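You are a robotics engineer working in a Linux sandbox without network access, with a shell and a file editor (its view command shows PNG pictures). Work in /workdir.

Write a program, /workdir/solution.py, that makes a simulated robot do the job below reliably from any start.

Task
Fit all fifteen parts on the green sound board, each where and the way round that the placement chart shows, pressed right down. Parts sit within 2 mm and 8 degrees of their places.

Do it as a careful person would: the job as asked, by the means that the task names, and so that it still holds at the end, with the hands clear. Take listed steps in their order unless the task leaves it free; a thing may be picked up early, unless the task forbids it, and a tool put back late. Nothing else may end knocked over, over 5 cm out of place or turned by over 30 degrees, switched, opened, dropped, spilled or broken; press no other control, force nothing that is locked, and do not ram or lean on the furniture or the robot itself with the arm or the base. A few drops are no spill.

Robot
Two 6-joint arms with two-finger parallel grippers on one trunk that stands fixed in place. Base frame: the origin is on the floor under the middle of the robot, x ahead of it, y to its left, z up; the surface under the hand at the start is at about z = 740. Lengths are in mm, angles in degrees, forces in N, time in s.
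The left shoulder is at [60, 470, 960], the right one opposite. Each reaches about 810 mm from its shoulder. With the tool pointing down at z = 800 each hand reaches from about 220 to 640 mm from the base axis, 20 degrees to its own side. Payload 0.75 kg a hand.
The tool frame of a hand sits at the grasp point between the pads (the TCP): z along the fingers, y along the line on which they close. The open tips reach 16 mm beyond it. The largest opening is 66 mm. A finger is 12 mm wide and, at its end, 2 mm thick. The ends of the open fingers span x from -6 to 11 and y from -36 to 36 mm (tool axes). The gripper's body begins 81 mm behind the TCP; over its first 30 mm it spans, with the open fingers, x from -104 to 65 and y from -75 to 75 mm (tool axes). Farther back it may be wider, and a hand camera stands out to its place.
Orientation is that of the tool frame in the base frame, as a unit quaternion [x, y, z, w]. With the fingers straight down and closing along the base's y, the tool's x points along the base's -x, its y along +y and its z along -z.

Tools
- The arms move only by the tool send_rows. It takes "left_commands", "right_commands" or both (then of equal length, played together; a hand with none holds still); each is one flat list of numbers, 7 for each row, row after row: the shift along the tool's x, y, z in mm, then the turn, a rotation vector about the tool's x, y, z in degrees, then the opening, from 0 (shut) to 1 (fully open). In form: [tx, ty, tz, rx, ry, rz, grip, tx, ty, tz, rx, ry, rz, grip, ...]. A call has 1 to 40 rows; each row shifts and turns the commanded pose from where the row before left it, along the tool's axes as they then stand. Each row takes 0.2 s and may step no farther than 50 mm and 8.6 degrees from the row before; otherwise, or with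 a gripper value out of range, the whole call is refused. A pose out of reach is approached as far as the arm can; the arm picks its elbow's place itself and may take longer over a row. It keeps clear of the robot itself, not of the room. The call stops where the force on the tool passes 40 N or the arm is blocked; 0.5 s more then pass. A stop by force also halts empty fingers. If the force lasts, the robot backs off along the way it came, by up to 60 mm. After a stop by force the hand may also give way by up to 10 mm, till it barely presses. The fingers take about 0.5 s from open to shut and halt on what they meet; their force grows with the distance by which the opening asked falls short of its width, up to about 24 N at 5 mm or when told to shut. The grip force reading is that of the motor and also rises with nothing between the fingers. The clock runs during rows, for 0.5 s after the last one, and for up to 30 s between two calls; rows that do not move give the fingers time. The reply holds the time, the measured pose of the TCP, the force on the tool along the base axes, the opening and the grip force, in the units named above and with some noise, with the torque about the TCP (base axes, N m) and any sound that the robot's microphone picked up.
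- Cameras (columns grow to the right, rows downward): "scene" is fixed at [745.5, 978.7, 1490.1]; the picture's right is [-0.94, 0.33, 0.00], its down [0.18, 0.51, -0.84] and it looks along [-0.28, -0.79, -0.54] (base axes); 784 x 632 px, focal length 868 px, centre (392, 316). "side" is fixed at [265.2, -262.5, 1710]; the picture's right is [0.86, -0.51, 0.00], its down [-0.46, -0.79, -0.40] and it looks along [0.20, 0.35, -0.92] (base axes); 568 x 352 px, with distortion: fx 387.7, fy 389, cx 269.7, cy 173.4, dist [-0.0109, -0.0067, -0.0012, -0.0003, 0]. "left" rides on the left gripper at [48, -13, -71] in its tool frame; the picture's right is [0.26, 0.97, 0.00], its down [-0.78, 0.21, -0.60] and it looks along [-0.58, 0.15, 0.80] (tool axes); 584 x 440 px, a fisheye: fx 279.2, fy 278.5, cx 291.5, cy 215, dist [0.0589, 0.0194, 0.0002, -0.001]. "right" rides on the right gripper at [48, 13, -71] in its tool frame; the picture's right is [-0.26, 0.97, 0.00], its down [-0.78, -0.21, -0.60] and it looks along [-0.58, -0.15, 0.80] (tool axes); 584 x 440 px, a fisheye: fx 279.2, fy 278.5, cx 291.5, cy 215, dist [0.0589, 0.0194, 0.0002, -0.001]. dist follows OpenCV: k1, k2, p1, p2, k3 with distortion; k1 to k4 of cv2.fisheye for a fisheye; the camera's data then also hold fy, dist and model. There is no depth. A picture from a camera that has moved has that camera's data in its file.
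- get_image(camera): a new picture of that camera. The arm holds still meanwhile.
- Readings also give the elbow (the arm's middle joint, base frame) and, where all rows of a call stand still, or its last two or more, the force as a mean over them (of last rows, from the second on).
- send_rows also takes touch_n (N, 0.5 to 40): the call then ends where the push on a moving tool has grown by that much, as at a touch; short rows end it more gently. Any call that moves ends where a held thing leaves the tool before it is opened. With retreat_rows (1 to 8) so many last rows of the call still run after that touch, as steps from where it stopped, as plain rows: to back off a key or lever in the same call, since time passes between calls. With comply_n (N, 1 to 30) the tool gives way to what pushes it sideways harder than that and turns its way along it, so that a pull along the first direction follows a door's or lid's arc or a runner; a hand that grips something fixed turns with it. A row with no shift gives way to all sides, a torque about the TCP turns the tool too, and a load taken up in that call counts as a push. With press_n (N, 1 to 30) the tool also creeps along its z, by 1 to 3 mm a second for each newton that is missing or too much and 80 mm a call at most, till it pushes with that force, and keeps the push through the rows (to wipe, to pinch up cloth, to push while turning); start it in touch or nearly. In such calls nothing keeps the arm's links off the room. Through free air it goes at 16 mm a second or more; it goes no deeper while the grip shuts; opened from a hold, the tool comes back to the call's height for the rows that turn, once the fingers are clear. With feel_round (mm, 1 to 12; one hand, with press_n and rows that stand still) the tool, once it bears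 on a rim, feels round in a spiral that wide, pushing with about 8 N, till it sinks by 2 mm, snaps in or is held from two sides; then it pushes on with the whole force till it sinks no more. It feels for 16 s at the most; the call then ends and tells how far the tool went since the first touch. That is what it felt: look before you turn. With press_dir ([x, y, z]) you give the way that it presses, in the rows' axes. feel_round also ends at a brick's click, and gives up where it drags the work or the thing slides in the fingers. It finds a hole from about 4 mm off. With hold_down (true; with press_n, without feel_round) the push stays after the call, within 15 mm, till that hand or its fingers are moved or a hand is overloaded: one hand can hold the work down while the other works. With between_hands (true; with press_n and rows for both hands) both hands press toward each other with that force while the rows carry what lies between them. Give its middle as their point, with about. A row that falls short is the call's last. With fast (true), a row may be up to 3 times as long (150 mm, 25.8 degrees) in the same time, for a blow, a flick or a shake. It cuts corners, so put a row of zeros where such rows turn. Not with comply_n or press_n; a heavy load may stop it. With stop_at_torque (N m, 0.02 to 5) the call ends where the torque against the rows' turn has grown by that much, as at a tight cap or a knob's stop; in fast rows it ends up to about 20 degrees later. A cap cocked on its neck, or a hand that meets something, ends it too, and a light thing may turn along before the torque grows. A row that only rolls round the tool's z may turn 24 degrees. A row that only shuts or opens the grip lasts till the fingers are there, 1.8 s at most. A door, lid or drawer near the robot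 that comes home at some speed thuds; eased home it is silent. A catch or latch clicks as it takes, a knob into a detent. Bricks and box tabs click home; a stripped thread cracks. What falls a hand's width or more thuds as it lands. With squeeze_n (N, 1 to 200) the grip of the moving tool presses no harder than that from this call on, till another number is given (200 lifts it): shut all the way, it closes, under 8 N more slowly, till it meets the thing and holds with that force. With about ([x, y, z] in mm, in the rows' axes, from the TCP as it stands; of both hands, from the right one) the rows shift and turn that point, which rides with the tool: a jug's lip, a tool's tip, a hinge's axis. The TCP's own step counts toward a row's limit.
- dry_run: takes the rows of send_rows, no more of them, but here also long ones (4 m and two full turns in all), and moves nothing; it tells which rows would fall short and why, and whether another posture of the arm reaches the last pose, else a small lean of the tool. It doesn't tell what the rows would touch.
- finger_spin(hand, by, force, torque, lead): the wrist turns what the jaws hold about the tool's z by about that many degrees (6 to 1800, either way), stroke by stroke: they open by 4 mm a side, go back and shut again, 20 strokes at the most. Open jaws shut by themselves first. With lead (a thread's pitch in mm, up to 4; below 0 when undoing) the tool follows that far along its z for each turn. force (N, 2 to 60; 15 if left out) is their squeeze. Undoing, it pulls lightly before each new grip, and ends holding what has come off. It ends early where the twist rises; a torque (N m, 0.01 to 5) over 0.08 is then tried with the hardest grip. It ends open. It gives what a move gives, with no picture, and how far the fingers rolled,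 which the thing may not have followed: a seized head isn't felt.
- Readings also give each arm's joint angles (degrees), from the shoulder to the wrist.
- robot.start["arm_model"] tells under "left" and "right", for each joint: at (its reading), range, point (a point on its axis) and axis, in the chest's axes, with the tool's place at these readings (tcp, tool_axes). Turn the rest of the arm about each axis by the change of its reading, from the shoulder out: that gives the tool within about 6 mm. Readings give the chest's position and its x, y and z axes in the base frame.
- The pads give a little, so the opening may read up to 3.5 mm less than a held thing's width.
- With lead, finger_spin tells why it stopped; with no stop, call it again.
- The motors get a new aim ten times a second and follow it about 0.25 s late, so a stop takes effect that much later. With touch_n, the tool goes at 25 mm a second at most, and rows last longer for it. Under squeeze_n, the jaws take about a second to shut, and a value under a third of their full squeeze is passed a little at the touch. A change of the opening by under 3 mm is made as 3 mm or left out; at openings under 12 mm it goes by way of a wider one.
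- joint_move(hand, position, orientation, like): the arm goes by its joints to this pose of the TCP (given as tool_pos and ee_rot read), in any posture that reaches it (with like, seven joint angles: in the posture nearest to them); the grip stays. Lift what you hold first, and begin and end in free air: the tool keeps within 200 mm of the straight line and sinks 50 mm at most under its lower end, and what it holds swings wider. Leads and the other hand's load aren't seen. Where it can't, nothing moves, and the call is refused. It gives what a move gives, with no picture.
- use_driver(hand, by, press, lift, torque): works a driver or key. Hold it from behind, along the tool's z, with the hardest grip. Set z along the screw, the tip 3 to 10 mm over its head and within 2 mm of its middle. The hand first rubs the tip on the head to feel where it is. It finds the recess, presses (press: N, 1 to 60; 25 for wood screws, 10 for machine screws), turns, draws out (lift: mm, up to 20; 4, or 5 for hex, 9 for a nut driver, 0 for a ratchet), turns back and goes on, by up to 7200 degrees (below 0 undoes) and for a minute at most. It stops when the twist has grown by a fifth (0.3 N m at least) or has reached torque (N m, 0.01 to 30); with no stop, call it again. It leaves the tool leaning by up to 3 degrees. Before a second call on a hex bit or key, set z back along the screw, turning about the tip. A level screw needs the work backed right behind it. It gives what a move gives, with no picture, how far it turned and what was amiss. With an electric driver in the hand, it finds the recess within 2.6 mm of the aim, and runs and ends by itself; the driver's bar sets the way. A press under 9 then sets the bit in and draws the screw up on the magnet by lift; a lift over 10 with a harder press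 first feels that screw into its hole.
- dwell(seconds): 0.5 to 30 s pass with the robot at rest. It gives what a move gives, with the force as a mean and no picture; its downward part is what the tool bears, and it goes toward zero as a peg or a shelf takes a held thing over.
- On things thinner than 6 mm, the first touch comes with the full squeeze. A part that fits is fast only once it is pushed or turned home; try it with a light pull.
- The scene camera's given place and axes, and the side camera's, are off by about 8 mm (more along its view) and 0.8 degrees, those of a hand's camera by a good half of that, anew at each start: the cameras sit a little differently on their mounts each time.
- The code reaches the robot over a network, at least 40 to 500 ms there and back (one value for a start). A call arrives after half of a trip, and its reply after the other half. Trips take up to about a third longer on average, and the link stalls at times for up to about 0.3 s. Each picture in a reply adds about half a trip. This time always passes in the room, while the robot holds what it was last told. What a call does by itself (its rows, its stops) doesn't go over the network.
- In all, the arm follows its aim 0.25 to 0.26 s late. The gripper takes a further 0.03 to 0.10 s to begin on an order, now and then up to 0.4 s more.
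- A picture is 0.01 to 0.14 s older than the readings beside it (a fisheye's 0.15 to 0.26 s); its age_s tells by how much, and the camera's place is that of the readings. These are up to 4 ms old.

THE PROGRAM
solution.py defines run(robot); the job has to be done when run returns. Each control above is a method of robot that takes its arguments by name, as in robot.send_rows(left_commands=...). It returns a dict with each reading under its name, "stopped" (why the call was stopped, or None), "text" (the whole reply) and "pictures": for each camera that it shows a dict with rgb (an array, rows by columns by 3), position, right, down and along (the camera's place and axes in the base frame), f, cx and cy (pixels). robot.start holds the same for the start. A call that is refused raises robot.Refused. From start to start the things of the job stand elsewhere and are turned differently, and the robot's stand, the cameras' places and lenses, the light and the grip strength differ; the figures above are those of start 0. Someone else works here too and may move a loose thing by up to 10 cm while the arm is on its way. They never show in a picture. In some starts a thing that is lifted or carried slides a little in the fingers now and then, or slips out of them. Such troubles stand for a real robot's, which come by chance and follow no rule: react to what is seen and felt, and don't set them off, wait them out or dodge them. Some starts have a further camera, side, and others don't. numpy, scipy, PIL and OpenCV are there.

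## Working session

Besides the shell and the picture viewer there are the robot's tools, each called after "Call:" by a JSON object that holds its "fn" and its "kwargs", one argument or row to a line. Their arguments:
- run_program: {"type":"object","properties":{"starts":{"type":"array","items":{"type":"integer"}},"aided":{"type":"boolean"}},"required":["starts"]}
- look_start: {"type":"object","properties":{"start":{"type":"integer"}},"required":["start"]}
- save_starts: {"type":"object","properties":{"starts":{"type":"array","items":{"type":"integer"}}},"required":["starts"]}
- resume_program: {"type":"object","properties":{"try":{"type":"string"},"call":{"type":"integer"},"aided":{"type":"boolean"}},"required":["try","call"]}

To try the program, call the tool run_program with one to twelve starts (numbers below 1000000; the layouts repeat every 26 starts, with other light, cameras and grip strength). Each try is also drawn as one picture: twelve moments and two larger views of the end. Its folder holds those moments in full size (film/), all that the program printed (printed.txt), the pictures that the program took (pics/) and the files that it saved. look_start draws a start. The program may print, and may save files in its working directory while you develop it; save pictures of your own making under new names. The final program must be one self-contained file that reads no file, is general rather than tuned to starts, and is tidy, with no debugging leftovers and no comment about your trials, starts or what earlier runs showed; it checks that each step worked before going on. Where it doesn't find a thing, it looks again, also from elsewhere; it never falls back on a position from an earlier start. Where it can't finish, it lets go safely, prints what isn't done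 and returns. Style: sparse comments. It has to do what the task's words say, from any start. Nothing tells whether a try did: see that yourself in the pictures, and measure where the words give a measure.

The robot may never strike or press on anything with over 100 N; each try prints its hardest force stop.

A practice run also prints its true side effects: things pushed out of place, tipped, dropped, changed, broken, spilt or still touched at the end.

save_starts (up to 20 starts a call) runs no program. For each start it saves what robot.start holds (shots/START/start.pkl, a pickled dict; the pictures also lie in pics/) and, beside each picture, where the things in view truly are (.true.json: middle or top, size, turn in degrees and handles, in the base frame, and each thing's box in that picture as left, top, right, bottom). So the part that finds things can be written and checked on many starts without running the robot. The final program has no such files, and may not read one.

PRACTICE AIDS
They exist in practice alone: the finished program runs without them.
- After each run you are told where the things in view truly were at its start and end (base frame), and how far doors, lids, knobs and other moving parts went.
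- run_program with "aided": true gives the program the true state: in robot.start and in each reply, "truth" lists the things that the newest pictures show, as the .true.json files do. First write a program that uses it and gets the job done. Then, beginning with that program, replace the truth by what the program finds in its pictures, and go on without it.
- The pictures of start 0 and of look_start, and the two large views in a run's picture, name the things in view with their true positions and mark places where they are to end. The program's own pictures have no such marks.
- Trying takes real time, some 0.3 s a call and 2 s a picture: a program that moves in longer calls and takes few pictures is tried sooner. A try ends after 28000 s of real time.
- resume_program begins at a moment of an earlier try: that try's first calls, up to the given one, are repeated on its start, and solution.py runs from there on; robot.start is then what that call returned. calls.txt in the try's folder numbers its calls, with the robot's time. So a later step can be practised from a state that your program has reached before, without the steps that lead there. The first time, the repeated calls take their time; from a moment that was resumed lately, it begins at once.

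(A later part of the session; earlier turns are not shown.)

Call:
{"fn": "run_program", "kwargs": {
  "starts": [3,17,25,8,2,6,21],
  "aided": true
}}

```text
start 3: the program ran to its end; ended at 2276 s after 870 calls; force stops 3, the hardest at 40 N; side effects: none; picture: runs/030_start3/film.png
truly, at the start (base frame, mm): buzzer middle [427.0, -39.0, 748.0], turned 88.0 degrees; power jack middle [538.0, -336.0, 745.0], turned 169.0 degrees; relay middle [609.0, 91.0, 748.0], turned -162.0 degrees; terminal block middle [670.0, 217.0, 746.0], turned -69.0 degrees; terminal block middle [631.0, 292.0, 746.0], turned -94.0 degrees; film capacitor middle [479.0, -86.0, 758.0], turned -78.0 degrees; choke coil middle [347.0, -322.0, 747.0], turned -67.0 degrees; volume control middle [360.0, -80.0, 747.0], turned -120.0 degrees; audio transformer middle [299.0, -75.0, 749.0], turned 104.0 degrees; small capacitor middle [433.0, 298.0, 746.0], turned 101.0 degrees; small capacitor middle [611.0, -20.0, 746.0], turned -92.0 degrees; voice module middle [595.0, -234.0, 762.0], turned -91.0 degrees; large capacitor middle [321.0, -137.0, 749.0], turned 25.0 degrees; large capacitor middle [359.0, -22.0, 749.0], turned 172.0 degrees; amplifier module middle [364.0, 89.0, 747.0], turned 22.0 degrees; white parts tray middle [529.0, -208.0, 746.0], turned -91.0 degrees
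truly, at the end (base frame, mm): buzzer middle [427.0, -39.0, 748.0], turned 88.0 degrees; power jack middle [474.0, 49.0, 757.0], turned -90.0 degrees; relay middle [609.0, 91.0, 748.0], turned -162.0 degrees; terminal block middle [670.0, 217.0, 746.0], turned -69.0 degrees; terminal block middle [475.0, 15.0, 758.0], turned -90.0 degrees; film capacitor middle [479.0, -86.0, 758.0], turned -78.0 degrees; choke coil middle [347.0, -322.0, 747.0], turned -67.0 degrees; volume control middle [360.0, -80.0, 747.0], turned -120.0 degrees; audio transformer middle [299.0, -75.0, 749.0], turned 104.0 degrees; small capacitor middle [369.0, 73.0, 746.0], turned -60.0 degrees; small capacitor middle [611.0, -20.0, 746.0], turned -92.0 degrees; voice module middle [595.0, -234.0, 762.0], turned -91.0 degrees; large capacitor middle [321.0, -137.0, 749.0], turned 25.0 degrees; large capacitor middle [359.0, -22.0, 749.0], turned 172.0 degrees; amplifier module middle [562.0, 52.0, 765.0], turned -90.0 degrees; pink parts tray middle [522.0, 170.0, 746.0], turned -90.0 degrees
seated 3 steps 21 setbacks 4 59 min

start 17: the program ran to its end; ended at 2226 s after 802 calls; force stops 0; side effects: none; picture: runs/030_start17/film.png
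truly, at the start (base frame, mm): buzzer middle [562.0, -142.0, 756.0], turned 63.0 degrees; power jack middle [331.0, -181.0, 745.0], turned -74.0 degrees; relay middle [290.0, 35.0, 748.0], turned 76.0 degrees; terminal block middle [404.0, -9.0, 746.0], turned 83.0 degrees; terminal block middle [342.0, 7.0, 746.0], turned 70.0 degrees; film capacitor middle [646.0, -148.0, 744.0], turned -126.0 degrees; choke coil middle [610.0, -105.0, 747.0], turned -134.0 degrees; volume control middle [407.0, -161.0, 747.0], turned 178.0 degrees; audio transformer middle [360.0, -72.0, 749.0], turned 147.0 degrees; small capacitor middle [649.0, 161.0, 746.0], turned 170.0 degrees; small capacitor middle [429.0, -66.0, 746.0], turned -39.0 degrees; voice module middle [588.0, -335.0, 762.0], turned -90.0 degrees; large capacitor middle [517.0, 183.0, 749.0], turned -19.0 degrees; large capacitor middle [587.0, -239.0, 749.0], turned 156.0 degrees; amplifier module middle [608.0, -436.0, 747.0], turned 66.0 degrees; pink parts tray middle [522.0, 70.0, 746.0], turned -90.0 degrees
truly, at the end (base frame, mm): buzzer middle [562.0, -142.0, 756.0], turned 63.0 degrees; power jack middle [474.0, -51.0, 757.0], turned -90.0 degrees; relay middle [290.0, 35.0, 748.0], turned 76.0 degrees; terminal block middle [475.0, -87.0, 758.0], turned -90.0 degrees; terminal block middle [342.0, 7.0, 746.0], turned 70.0 degrees; film capacitor middle [646.0, -148.0, 744.0], turned -126.0 degrees; choke coil middle [610.0, -105.0, 747.0], turned -134.0 degrees; volume control middle [407.0, -161.0, 747.0], turned 178.0 degrees; audio transformer middle [274.0, -47.0, 749.0], turned 170.0 degrees; small capacitor middle [649.0, 161.0, 746.0], turned 170.0 degrees; small capacitor middle [430.0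, -64.0, 746.0], turned -128.0 degrees; voice module middle [588.0, -335.0, 762.0], turned -90.0 degrees; large capacitor middle [517.0, 183.0, 749.0], turned -19.0 degrees; large capacitor middle [587.0, -239.0, 749.0], turned 156.0 degrees; amplifier module middle [562.0, -49.0, 765.0], turned -90.0 degrees; pink parts tray middle [522.0, 70.0, 746.0], turned -90.0 degrees
seated 3 steps 9 setbacks 0 60 min

start 25: the program ran to its end; ended at 2031 s after 755 calls; force stops 1, the hardest at 48 N; side effects: none; picture: runs/030_start25/film.png
truly, at the start (base frame, mm): buzzer middle [419.0, 50.0, 749.0], turned -93.0 degrees; power jack middle [677.0, -217.0, 745.0], turned 43.0 degrees; relay middle [626.0, -9.0, 748.0], turned -28.0 degrees; terminal block middle [578.0, 245.0, 746.0], turned -4.0 degrees; terminal block middle [636.0, 106.0, 746.0], turned 27.0 degrees; film capacitor middle [456.0, -236.0, 758.0], turned 107.0 degrees; choke coil middle [385.0, -189.0, 747.0], turned -138.0 degrees; volume control middle [481.0, 325.0, 747.0], turned -129.0 degrees; audio transformer middle [293.0, -68.0, 749.0], turned 156.0 degrees; small capacitor middle [367.0, 123.0, 746.0], turned -102.0 degrees; small capacitor middle [585.0, 66.0, 760.0], turned -90.0 degrees; voice module middle [588.0, -235.0, 762.0], turned -90.0 degrees; large capacitor middle [576.0, 290.0, 749.0], turned -171.0 degrees; large capacitor middle [360.0, 2.0, 749.0], turned 105.0 degrees; amplifier module middle [305.0, -192.0, 747.0], turned -159.0 degrees; white parts tray middle [522.0, -210.0, 746.0], turned -90.0 degrees
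truly, at the end (base frame, mm): buzzer middle [518.0, -54.0, 756.0], turned -90.0 degrees; power jack middle [677.0, -217.0, 745.0], turned 43.0 degrees; relay middle [626.0, -9.0, 748.0], turned -28.0 degrees; terminal block middle [578.0, 245.0, 746.0], turned -4.0 degrees; terminal block middle [636.0, 106.0, 746.0], turned 27.0 degrees; film capacitor middle [648.0, -30.0, 744.0], turned 124.0 degrees; choke coil middle [364.0, -165.0, 748.0], turned -48.0 degrees; volume control middle [481.0, 325.0, 747.0], turned -129.0 degrees; audio transformer middle [399.0, -143.0, 749.0], turned -90.0 degrees; small capacitor middle [367.0, 123.0, 746.0], turned -102.0 degrees; small capacitor middle [585.0, 66.0, 760.0], turned -90.0 degrees; voice module middle [562.0, -89.0, 764.0], turned -90.0 degrees; large capacitor middle [576.0, 290.0, 749.0], turned -171.0 degrees; large capacitor middle [528.0, 111.0, 749.0], turned 90.0 degrees; amplifier module middle [273.0, -136.0, 747.0], turned 157.0 degrees; white parts tray middle [509.0, 25.0, 768.0], turned 36.0 degrees
seated 2 steps 11 setbacks 2 53 min

start 8: the program ran to its end; ended at 1908 s after 662 calls; force stops 0; side effects: sb tray a tipped; picture: runs/030_start8/film.png
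truly, at the start (base frame, mm): buzzer middle [361.0, 196.0, 749.0], turned -13.0 degrees; power jack middle [344.0, 8.0, 745.0], turned 103.0 degrees; relay middle [366.0, 292.0, 748.0], turned -146.0 degrees; terminal block middle [583.0, 192.0, 757.0], turned 8.0 degrees; terminal block middle [701.0, 232.0, 746.0], turned -128.0 degrees; film capacitor middle [388.0, -330.0, 744.0], turned 116.0 degrees; choke coil middle [381.0, -131.0, 747.0], turned 8.0 degrees; volume control middle [417.0, 213.0, 747.0], turned -2.0 degrees; audio transformer middle [417.0, 33.0, 749.0], turned -45.0 degrees; small capacitor middle [375.0, 93.0, 746.0], turned 48.0 degrees; small capacitor middle [354.0, -212.0, 746.0], turned 145.0 degrees; voice module middle [515.0, -250.0, 762.0], turned -102.0 degrees; large capacitor middle [403.0, -48.0, 749.0], turned 138.0 degrees; large capacitor middle [399.0, 152.0, 749.0], turned -10.0 degrees; amplifier module middle [635.0, -55.0, 747.0], turned -147.0 degrees; pink parts tray middle [550.0, 165.0, 746.0], turned -103.0 degrees
truly, at the end (base frame, mm): buzzer middle [518.0, -54.0, 757.0], turned 90.0 degrees; power jack middle [344.0, 6.0, 746.0], turned -107.0 degrees; relay middle [366.0, 292.0, 748.0], turned -146.0 degrees; terminal block middle [588.0, 189.0, 748.0], turned 7.0 degrees; terminal block middle [333.0, -88.0, 746.0], turned -135.0 degrees; film capacitor middle [388.0, -330.0, 744.0], turned 116.0 degrees; choke coil middle [381.0, -131.0, 747.0], turned 8.0 degrees; volume control middle [417.0, 213.0, 747.0], turned -2.0 degrees; audio transformer middle [417.0, 32.0, 749.0], turned -45.0 degrees; small capacitor middle [375.0, 93.0, 746.0], turned 48.0 degrees; small capacitor middle [354.0,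 -212.0, 746.0], turned 145.0 degrees; voice module middle [515.0, -250.0, 762.0], turned -102.0 degrees; large capacitor middle [419.0, -26.0, 749.0], turned 2.0 degrees; large capacitor middle [384.0, 148.0, 749.0], turned -96.0 degrees; amplifier module middle [635.0, -55.0, 747.0], turned -147.0 degrees; pink parts tray middle [363.0, 58.0, 760.0], turned -22.0 degrees
seated 1 steps 15 setbacks 2 49 min

start 2: the program ran to its end; ended at 2015 s after 797 calls; force stops 0; side effects: none; picture: runs/030_start2/film.png
truly, at the start (base frame, mm): buzzer middle [429.0, -76.0, 748.0], turned 91.0 degrees; power jack middle [321.0, -40.0, 745.0], turned -138.0 degrees; relay middle [383.0, 216.0, 748.0], turned -83.0 degrees; terminal block middle [617.0, 286.0, 746.0], turned -168.0 degrees; terminal block middle [567.0, 314.0, 746.0], turned 68.0 degrees; film capacitor middle [340.0, -1.0, 744.0], turned 81.0 degrees; choke coil middle [621.0, -319.0, 747.0], turned 157.0 degrees; volume control middle [519.0, 256.0, 747.0], turned 25.0 degrees; audio transformer middle [499.0, -336.0, 749.0], turned 144.0 degrees; small capacitor middle [580.0, 108.0, 746.0], turned -179.0 degrees; small capacitor middle [639.0, 66.0, 746.0], turned 62.0 degrees; voice module middle [639.0, -218.0, 762.0], turned -90.0 degrees; large capacitor middle [436.0, 306.0, 749.0], turned -62.0 degrees; large capacitor middle [302.0, -204.0, 749.0], turned -30.0 degrees; amplifier module middle [424.0, -154.0, 747.0], turned 31.0 degrees; pink parts tray middle [522.0, 170.0, 746.0], turned -90.0 degrees
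truly, at the end (base frame, mm): buzzer middle [429.0, -76.0, 748.0], turned 91.0 degrees; power jack middle [474.0, 49.0, 757.0], turned -90.0 degrees; relay middle [383.0, 216.0, 748.0], turned -83.0 degrees; terminal block middle [617.0, 286.0, 746.0], turned -168.0 degrees; terminal block middle [475.0, 15.0, 758.0], turned -90.0 degrees; film capacitor middle [340.0, -1.0, 744.0], turned 81.0 degrees; choke coil middle [621.0, -319.0, 747.0], turned 157.0 degrees; volume control middle [519.0, 256.0, 747.0], turned 25.0 degrees; audio transformer middle [355.0, -124.0, 749.0], turned 30.0 degrees; small capacitor middle [580.0, 108.0, 746.0], turned -179.0 degrees; small capacitor middle [518.0, -21.0, 761.0], turned -90.0 degrees; voice module middle [562.0, -89.0, 764.0], turned -90.0 degrees; large capacitor middle [562.0, 16.0, 766.0], turned -90.0 degrees; large capacitor middle [302.0, -204.0, 749.0], turned -30.0 degrees; amplifier module middle [562.0, 52.0, 765.0], turned -90.0 degrees; white parts tray middle [573.0, -194.0, 746.0], turned -90.0 degrees
seated 6 steps 19 setbacks 0 49 min

start 6: the program ran to its end; ended at 1917 s after 737 calls; force stops 0; side effects: none; picture: runs/030_start6/film.png
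truly, at the start (base frame, mm): buzzer middle [343.0, 9.0, 749.0], turned -16.0 degrees; power jack middle [335.0, -205.0, 745.0], turned 176.0 degrees; relay middle [384.0, -32.0, 748.0], turned 169.0 degrees; terminal block middle [627.0, -110.0, 746.0], turned 140.0 degrees; terminal block middle [329.0, -29.0, 746.0], turned 5.0 degrees; film capacitor middle [457.0, -421.0, 744.0], turned 144.0 degrees; choke coil middle [599.0, -417.0, 747.0], turned 23.0 degrees; volume control middle [617.0, -212.0, 747.0], turned -169.0 degrees; audio transformer middle [393.0, -251.0, 749.0], turned -103.0 degrees; small capacitor middle [435.0, -111.0, 746.0], turned -72.0 degrees; small capacitor middle [314.0, -164.0, 746.0], turned -3.0 degrees; voice module middle [588.0, -335.0, 762.0], turned -90.0 degrees; large capacitor middle [551.0, 181.0, 749.0], turned -123.0 degrees; large capacitor middle [551.0, -415.0, 749.0], turned -94.0 degrees; amplifier module middle [392.0, -155.0, 747.0], turned 24.0 degrees; white parts tray middle [522.0, -310.0, 746.0], turned -90.0 degrees
truly, at the end (base frame, mm): buzzer middle [518.0, -155.0, 756.0], turned -90.0 degrees; power jack middle [474.0, -51.0, 757.0], turned -90.0 degrees; relay middle [384.0, -32.0, 748.0], turned 169.0 degrees; terminal block middle [627.0, -110.0, 746.0], turned 140.0 degrees; terminal block middle [475.0, -86.0, 758.0], turned -90.0 degrees; film capacitor middle [457.0, -421.0, 744.0], turned 144.0 degrees; choke coil middle [599.0, -417.0, 747.0], turned 23.0 degrees; volume control middle [617.0, -212.0, 747.0], turned -169.0 degrees; audio transformer middle [393.0, -251.0, 749.0], turned -103.0 degrees; small capacitor middle [435.0, -111.0, 746.0], turned -72.0 degrees; small capacitor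 middle [314.0, -161.0, 747.0], turned -93.0 degrees; voice module middle [588.0, -335.0, 762.0], turned -90.0 degrees; large capacitor middle [551.0, 181.0, 749.0], turned -123.0 degrees; large capacitor middle [551.0, -415.0, 749.0], turned -94.0 degrees; amplifier module middle [562.0, -50.0, 764.0], turned -90.0 degrees; white parts tray middle [522.0, -310.0, 746.0], turned -90.0 degrees
seated 4 steps 12 setbacks 0 48 min

start 21: the program ran to its end; ended at 1975 s after 716 calls; force stops 0; side effects: none; picture: runs/030_start21/film.png
truly, at the start (base frame, mm): buzzer middle [616.0, 255.0, 749.0], turned 3.0 degrees; power jack middle [386.0, -111.0, 745.0], turned 131.0 degrees; relay middle [568.0, 296.0, 748.0], turned 128.0 degrees; terminal block middle [393.0, 155.0, 746.0], turned 56.0 degrees; terminal block middle [387.0, -173.0, 746.0], turned -102.0 degrees; film capacitor middle [427.0, -56.0, 744.0], turned 154.0 degrees; choke coil middle [588.0, -301.0, 747.0], turned -73.0 degrees; volume control middle [385.0, 82.0, 747.0], turned -134.0 degrees; audio transformer middle [274.0, -69.0, 749.0], turned -160.0 degrees; small capacitor middle [364.0, 21.0, 746.0], turned 29.0 degrees; small capacitor middle [357.0, -21.0, 746.0], turned 34.0 degrees; voice module middle [588.0, -235.0, 762.0], turned -90.0 degrees; large capacitor middle [310.0, 140.0, 749.0], turned -167.0 degrees; large capacitor middle [358.0, -298.0, 749.0], turned 75.0 degrees; amplifier module middle [566.0, -350.0, 747.0], turned -167.0 degrees; pink parts tray middle [542.0, 188.0, 746.0], turned -89.0 degrees
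truly, at the end (base frame, mm): buzzer middle [616.0, 255.0, 749.0], turned 3.0 degrees; power jack middle [474.0, 49.0, 757.0], turned -90.0 degrees; relay middle [568.0, 296.0, 748.0], turned 128.0 degrees; terminal block middle [393.0, 155.0, 746.0], turned 56.0 degrees; terminal block middle [475.0, 14.0, 758.0], turned -90.0 degrees; film capacitor middle [427.0, -56.0, 744.0], turned 154.0 degrees; choke coil middle [588.0, -301.0, 747.0], turned -73.0 degrees; volume control middle [385.0, 82.0, 747.0], turned -134.0 degrees; audio transformer middle [274.0, -69.0, 749.0], turned -160.0 degrees; small capacitor middle [364.0, 21.0, 746.0], turned 29.0 degrees; small capacitor middle [357.0, -21.0, 746.0], turned 34.0 degrees; voice module middle [562.0, -88.0, 764.0], turned -90.0 degrees; large capacitor middle [310.0, 140.0, 749.0], turned -167.0 degrees; large capacitor middle [358.0, -298.0, 749.0], turned 75.0 degrees; amplifier module middle [562.0, 51.0, 764.0], turned -90.0 degrees; pink parts tray middle [542.0, 188.0, 746.0], turned -89.0 degrees
seated 4 steps 11 setbacks 1 50 min
```

```bash
cd /workdir && sed -n '9,14p' /tmp/top.txt
for s in 2 21 6; do echo == $s; grep -v -e ' confirm True' -e ' atlas' -e ' cal ' -e ' lower' -e ' picked' -e ' own' runs/030_start$s/log.txt | cut -c1-130 | sed 's/  */ /g'; done
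```

```text
14:00:38
%CPU COMMAND 79.9 python3.13 51.7 python3.13 51.7 python3.13 9.4 python3.13 4.7 process_a+ 4.7 kdamond.0 4.7 top 0.0 kthreadd 0.0 pool_work+ 
14:01:38
%CPU COMMAND 47.0 python3.13 43.1 python3.13 31.3 python3.13 31.3 python3.13 27.4 python3.13 3.9 top 0.0 process_a+ 0.0 kthreadd 0.0 pool_work+ 
14:02:39
%CPU COMMAND 46.9 python3.13 43.3 python3.13 39.7 python3.13 36.1 python3.13 3.6 kdamond.0 0.0 process_a+ 0.0 kthreadd 0.0 pool_work+ 0.0 kworker/R+ 
== 2
[144 13m] survey {'voice module': 1} 3 [[-279.0, 333.0]]
[168 15m] inspect [227. 377. -8.] None None [4.8, 2.6, 3.6]
[175 16m] survey {} 3 [[227.0, 377.0], [251.0, 383.0], [197.0, 365.0]]
[175 16m] U2 FIT right cost 0.0 lean 45 open 33 at [ 117. -198. 8.] tilt 0 roll -162 yaw 0
[192 17m] show [ 0.4 0.3 -0.8 -0.3 0.1 0.3]
[208 18m] push SNAP -0.1 0.7 1.1 1.8 > 6.2 xy [-0.4, -0.8] q2 54
[210 18m] U1 via right cost 4.1 lean 23 open 31 at [ -99. -134. -7.] tilt 105 roll 180 yaw -59
[233 19m] U1 via left cost 2.0 lean 52 open 31 at [-163. 102. 3.] tilt 180 roll -90 yaw -90
[242 20m] inspect [-163. 102. 3.] ('amplifier', 'tilt 180 roll -173 yaw -88') (26410, 4857, 'amplifier', 3) [3.2, 2.8, 3.0]
[242 20m] confirm False [0. 0. 0. 0. 0. 0.] 3.2
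[242 20m] U1 via left cost 2.1 lean 45 open 31 at [-165. 102. 3.] tilt 180 roll -173 yaw -88
[264 21m] show [ 3.9 -0. 3.5 -1. 1.7 -0.3]
[277 22m] U1 FIT left cost 0.0 lean 38 open 31 at [-160. 103. -7.] tilt 90 roll -0 yaw -150
[287 23m] inspect [-160. 103. -7.] ('amplifier', 'tilt 90 roll -0 yaw -151') (58637, 3146, 'amplifier', 4) [3.6, 3.4, 4.0]
[287 23m] confirm False [0. 0. 0. 0. 0. 0.] 4.9
[287 23m] U1 FIT left cost 0.0 lean 38 open 31 at [-157. 104. -7.] tilt 90 roll -0 yaw -151
[306 24m] show [-0.5 -0.3 3.6 2.9 2.7 -0.3]
[331 25m] push SNAP -1.4 -1.4 -1.3 -0.3 -0.1 0.2 1.4 6.2 > 7.4 xy [-2.3, 1.2] q2 54
[333 26m] J2 via left cost 6.6 lean 0 open 23 at [ 44. 335. -8.] tilt 90 roll -180 yaw -23
[359 27m] J2 via left cost 4.6 lean 45 open 23 at [-162. 103. -8.] tilt 90 roll 180 yaw -135
[387 28m] J2 via right cost 2.4 lean 45 open 23 at [-164. 101. -2.] tilt 180 roll -90 yaw 90
[409 29m] J2 FIT left cost 0.2 lean 52 open 23 at [-164. 99. -8.] tilt 90 roll -0 yaw 90
[433 30m] show [-2.3 0.3 0.4 0.4 -2.6 -0.1]
[449 31m] push SNAP -0.5 0.4 1.1 1.2 2.4 > 7.5 xy [-0.3, 0.3] q2 53
[451 31m] J1 via left cost 3.1 lean 38 open 23 at [-202. -21. -9.] tilt 90 roll 90 yaw 42
[471 32m] J1 FIT right cost 0.6 lean 45 open 23 at [-163. 165. -9.] tilt 90 roll 90 yaw -105
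[492 33m] show [-0.5 0.8 -2. -0.9 1.5 -1.3]
[510 34m] push SNAP 0.0 0.1 0.4 0.3 0.3 0.8 2.7 > 6.3 xy [0.2, -1.5] q2 63
[512 34m] C3 via left cost 4.3 lean 40 open 36 at [115. 86. -7.] tilt 90 roll 88 yaw -118
[539 36m] show [ 0.1 -0.1 1.8 -1.6 28.3 -4.4]
[551 36m] C3 FIT right cost 0.2 lean 45 open 20 at [-165. 104. -7.] tilt 90 roll 88 yaw -75
[572 38m] show [ -4.4 0.7 2.5 6.9 1.7 -10. ]
[590 38m] push no -0.6 -0.5 1.0 0.9 1.0 1.0 1.0 1.0 > 1.0 xy [0.2, -1.3] q2 55
[606 39m] push no -0.3 0.2 0.1 0.0 > 0.2 xy [-0.8, 1.4] q2 55
[620 40m] push no 0.1 -0.0 0.0 -0.1 > 0.1 xy [-0.0, 0.7] q2 55
[628 40m] show [-0.8 0.8 -0.5 -3.4 -3. 1.1]
[643 41m] push no -0.8 -0.8 -0.9 -1.0 > -0.8 xy [0.4, 0.9] q2 56
[658 41m] push no -1.1 -0.9 -0.9 -1.1 > -0.9 xy [0.0, 0.2] q2 56
[680 42m] push SNAP -0.8 -1.0 -0.7 -0.3 3.2 > 5.9 xy [0.3, -0.9] q2 56
[682 42m] C1 via left cost 4.5 lean 38 open 25 at [-88. 327. -5.] tilt 90 roll 91 yaw 118
[704 43m] C1 via right cost 2.5 lean 45 open 27 at [-165. 102. 4.] tilt 180 roll -90 yaw 105
[728 45m] C1 FIT right cost 0.3 lean 45 open 27 at [-133. -162. -5.] tilt 90 roll 30 yaw 120
[747 46m] show [-0.1 0.5 0.5 -1.2 -0.5 -0.2]
[763 47m] push SNAP -0.9 0.2 1.0 1.2 1.2 3.3 > 6.3 xy [-1.3, -1.5] q2 61
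[765 47m] T1 via right cost 3.3 lean 18 open 29 at [ -23. -315. -6.] tilt 90 roll 0 yaw 55
[789 48m] T1 FIT right cost 1.2 lean 52 open 29 at [-165. -103. -6.] tilt 90 roll -0 yaw -60
[797 49m] inspect [-165. -103. -6.] ('transformer', 'tilt 90 roll 0 yaw -60') (25826, 10246, 'transformer', 3) [3.6, 2.9, 3.2]
[797 49m] confirm False [0. 0. 0. 0. 0. 0.] 3.6
[797 49m] stopped early
[797 49m] end; seated 6
== 21
[148 14m] survey {'voice module': 1} 3 [[-85.0, -234.0]]
[172 16m] inspect [257. 168. -8.] None None [3.6, 5.1, 3.6]
[179 17m] inspect [ 241. -330. -8.] None None [3.6, 5.1, 3.6]
[192 18m] inspect [ 91. 510. -8.] None None [1.0, 2.4, 3.0]
[192 18m] survey {'transformer': 1} 3 [[257.0, 168.0]]
[192 18m] U2 FIT right cost 0.0 lean 30 open 33 at [ 65. -215. 8.] tilt 0 roll 160 yaw -0
[211 19m] show [-0.1 0.3 -0.7 -0.3 0.7 0.9]
[232 20m] push no 0.7 1.2 1.3 1.6 3.3 3.8 4.5 4.8 6.0 7.4 > 7.4 xy [-3.7, -0.5] q2 55
[245 20m] push SNAP -0.8 > 0.9 xy [-0.2, 0.1] q2 56
[246 21m] U1 via right cost 6.2 lean 15 open 31 at [ 43. -330. -7.] tilt 105 roll -180 yaw 104
[276 22m] U1 via left cost 4.2 lean 23 open 31 at [-229. 84. -7.] tilt 105 roll 180 yaw 180
[282 22m] !! the fingers did not get down round the amplifier
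[307 24m] inspect [-249. -46. -8.] ('transformer', 'tilt 90 roll 0 yaw 110') (28640, 10919, 'transformer', 3) [3.5, 3.0, 3.8]
[307 24m] survey {} 3 []
[307 24m] U1 via left cost 4.3 lean 30 open 31 at [-230. 84. -7.] tilt 105 roll 180 yaw -178
[327 25m] U1 via right cost 2.2 lean 45 open 31 at [-230. 82. 3.] tilt 180 roll -90 yaw 105
[354 26m] U1 FIT left cost 0.1 lean 45 open 31 at [-229. 80. -7.] tilt 90 roll -0 yaw 90
[378 27m] show [-0.5 -0. 0.4 -0.3 0.3 0.5]
[396 28m] push SNAP -0.5 -0.3 1.3 1.5 1.7 1.8 1.8 > 7.1 xy [0.9, 1.2] q2 58
[398 28m] J2 via right cost 4.6 lean 45 open 23 at [-136. -152. -8.] tilt 90 roll 180 yaw 168
[424 29m] J2 via right cost 2.4 lean 38 open 19 at [-171. -177. -2.] tilt 180 roll -90 yaw 105
[443 29m] J2 FIT left cost 0.2 lean 52 open 19 at [-230. 79. -6.] tilt 90 roll -90 yaw 90
[461 31m] show [-0.7 -0.2 -1.3 -0.8 -2.2 -1.4]
[472 32m] show [12.5 -0.6 6.9 -0.6 1. 0.4]
[483 33m] show [13.6 -0.4 7.5 -1.4 -0.6 0.8]
[494 34m] show [13.2 -0.6 7.2 -0.6 0. 0.6]
[505 35m] show [12.2 -0.4 6.9 -1.4 -0.2 0.3]
[516 36m] show [12.5 -0.6 6.9 -0.1 0.9 0.4]
[527 37m] show [15.1 -0.3 7.8 -1.2 0. 0.4]
[538 37m] show [13.3 -0.5 7.4 -0.6 -0.7 0.6]
[549 38m] show [13.5 -0.6 7.1 -0.7 0.4 0.8]
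[560 39m] show [12.3 -0.5 6.8 -1. -0.3 0.5]
[571 40m] show [12.4 -0.6 7.1 -0.3 1. 0.3]
[582 41m] show [12.5 -0.5 6.3 -0.5 -0.1 -0.1]
[593 42m] show [12.7 -0.6 7.1 -0.3 -0. -0. ]
[604 43m] show [14.7 -0.6 8.2 -1. -0.9 0.9]
[615 44m] show [13.9 -0.5 7.5 -0.7 0.2 0.8]
[626 45m] show [12.3 -0.5 6.7 -0.9 -0.2 0.8]
[630 45m] !! the pins of J2 did not find their holes: putting it back
[643 46m] J2 FIT left cost 0.5 lean 45 open 19 at [-231. 79. -6.] tilt 90 roll -90 yaw 91
[662 47m] show [-0.6 0.2 -0.6 0.4 -0.5 -0.8]
[677 48m] push SNAP 0.1 0.4 0.6 0.7 3.3 > 6.8 xy [-0.2, 0.1] q2 52
[679 48m] J1 FIT right cost 0.4 lean 45 open 23 at [-136. -91. -9.] tilt 90 roll 90 yaw -49
[697 49m] show [-1.1 -0. -1.8 -1. 1.8 -0.3]
[714 50m] push SNAP 0.3 1.2 1.3 1.4 2.1 3.3 > 6.9 xy [-0.1, -0.6] q2 60
[716 50m] stopped early
[716 50m] end; seated 4
== 6
[147 13m] survey {'voice module': 1} 3 []
[164 15m] survey {'voice module': 1} 3 []
[164 15m] BZ1 FIT right cost 0.1 lean 22 open 24 at [-180. 129. -4.] tilt 0 roll -53 yaw 180
[182 16m] show [ 2.6 0.2 -0.8 29.5 0.6 -70.1]
[182 16m] !! the buzzer cannot be fitted as it is held: putting it back
[190 17m] BZ1 FIT right cost 0.1 lean 22 open 24 at [-180. 128. -4.] tilt 0 roll -53 yaw 180
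[207 18m] show [ 1.2 0.4 -1.9 29.9 -0.4 -69.1]
[230 19m] push SNAP -1.0 -0.4 -0.4 0.2 4.6 4.7 4.9 > 5.8 xy [-0.3, -1.7] q2 43
[232 19m] U1 via right cost 4.2 lean 23 open 31 at [-130. -34. -7.] tilt 105 roll 180 yaw -65
[255 20m] U1 via left cost 2.2 lean 52 open 31 at [-165. 177. 3.] tilt 180 roll -90 yaw -90
[277 21m] U1 FIT right cost 0.1 lean 45 open 31 at [-163. 178. -7.] tilt 90 roll -0 yaw -150
[300 22m] show [-0.6 0.5 0.4 -0.7 -0.8 -0.6]
[318 22m] push SNAP -0.6 -0.2 0.2 0.3 0.3 0.5 > 5.8 xy [0.8, -1.1] q2 59
[320 22m] J2 via left cost 4.6 lean 45 open 23 at [-194. 91. -8.] tilt 90 roll 180 yaw -86
[345 23m] J2 via left cost 2.4 lean 45 open 19 at [-215. 126. -2.] tilt 180 roll -90 yaw 45
[373 24m] J2 FIT right cost 0.2 lean 52 open 19 at [-215. 129. -6.] tilt 90 roll 90 yaw -90
[395 26m] show [ 0.1 0.5 -1.4 1.8 -1.4 1.6]
[406 27m] show [12.9 0.8 7.2 0.1 1.2 -0.3]
[417 27m] show [12.1 0.7 6.7 0.9 -0.8 -0.7]
[428 28m] show [12.5 0.5 6.7 0.4 0.8 0.2]
[439 29m] show [12.6 0.6 6.3 0. 0.3 -0.2]
[450 30m] show [15. 0.6 8.3 0.5 -0.5 -0. ]
[461 31m] show [12.6 0.7 6.9 -0.4 0.5 -0.3]
[472 32m] show [13. 0.5 6.8 0.6 -1.7 0.2]
[483 33m] show [12.8 0.7 6.8 0.2 1. -0.3]
[494 34m] show [12.5 0.6 7. 0.5 -0.1 -0.5]
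[505 35m] show [15.1 0.5 7.8 1.4 -0.5 -0.5]
[516 36m] show [12.7 0.5 7. 0.4 0.7 -0.4]
[527 37m] show [15.6 0.6 7.8 -0.1 0.5 0.1]
[538 38m] show [14.8 0.7 7.5 0.8 -2.6 -0.1]
[549 39m] show [14.4 0.5 7.3 0.4 -5.6 0.8]
[560 40m] show [14.6 0.5 6.8 0.5 -6.2 1.5]
[560 40m] !! the terminal cannot be fitted as it is held: putting it back
[573 40m] J2 FIT right cost 0.5 lean 38 open 19 at [-215. 129. -6.] tilt 90 roll 90 yaw -91
[591 41m] show [-0.4 0.4 -1.6 -0.7 0.4 -0.6]
[606 42m] push no -0.6 -0.6 -0.6 -0.7 > -0.6 xy [0.4, 0.6] q2 48
[622 42m] push no -0.4 -0.4 -0.4 -0.4 > -0.4 xy [0.8, 0.6] q2 48
[636 43m] push no -0.5 -0.5 -0.6 -0.5 > -0.5 xy [0.5, 0.6] q2 48
[644 43m] show [-0.1 0.4 0.3 0.4 0.1 0.2]
[657 44m] push SNAP -0.5 0.9 2.3 > 6.6 xy [0.1, -1.2] q2 49
[659 44m] J1 FIT right cost 0.3 lean 45 open 23 at [-187. -85. -9.] tilt 90 roll 90 yaw -5
[677 45m] show [-0.3 -0.2 -1.2 -0.1 0.7 0.6]
[693 46m] push SNAP 1.1 1.3 1.5 2.6 2.7 > 6.2 xy [-0.3, 0.2] q2 50
[695 46m] C3 FIT right cost 0.1 lean 45 open 20 at [-209. -44. -7.] tilt 90 roll 89 yaw 177
[718 47m] show [ -1.2 0.6 -2.7 -12.9 -1.9 11.7]
[718 47m] !! the small cap cannot be fitted as it is held: putting it back
[729 48m] C3 FIT right cost 1.3 lean 45 open 20 at [-209. -45. -7.] tilt 90 roll 89 yaw 177
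[737 48m] inspect [-209. -45. -7.] ('small cap', 'tilt 90 roll 100 yaw 177') (23980, 4456, 'small cap', 3) [4.6, 4.1, 5.4]
[737 48m] confirm False [0. 0. 0. 0. 0. 0.] -0.4
[737 48m] stopped early
[737 48m] end; seated 4
```

```bash
cd /workdir && ls && wc -l src/*.py
```

```text
boot.pkl
build.py
cal.pkl
calx.pkl
dev.py
ed.py
fake.py
mont.py
old
pics
runs
shots
show_truth.py
solution.py
src
start0
t_at.py
t_boot.py
t_cal.py
t_cal2.py
t_col.py
t_dbg.py
t_dims.py
t_fake.py
t_hold.py
t_hold2.py
t_id.py
t_mv.py
t_ov.py
t_pad.py
t_plan.py
t_show.py
t_slots.py
t_surv.py
tex.npy
x1.py
x2.py
x3.py
x4.py
x5.py
x6.py
x7.py
xlog.py
  228 src/a_geom.py
  146 src/b_board.py
   56 src/c_calib.py
   16 src/d_colours.py
  117 src/e_shapes.py
  182 src/f_sight.py
  265 src/g_bench.py
  147 src/h_arm.py
  201 src/i_plan.py
  204 src/j_look.py
  315 src/k_job.py
 1877 total
```

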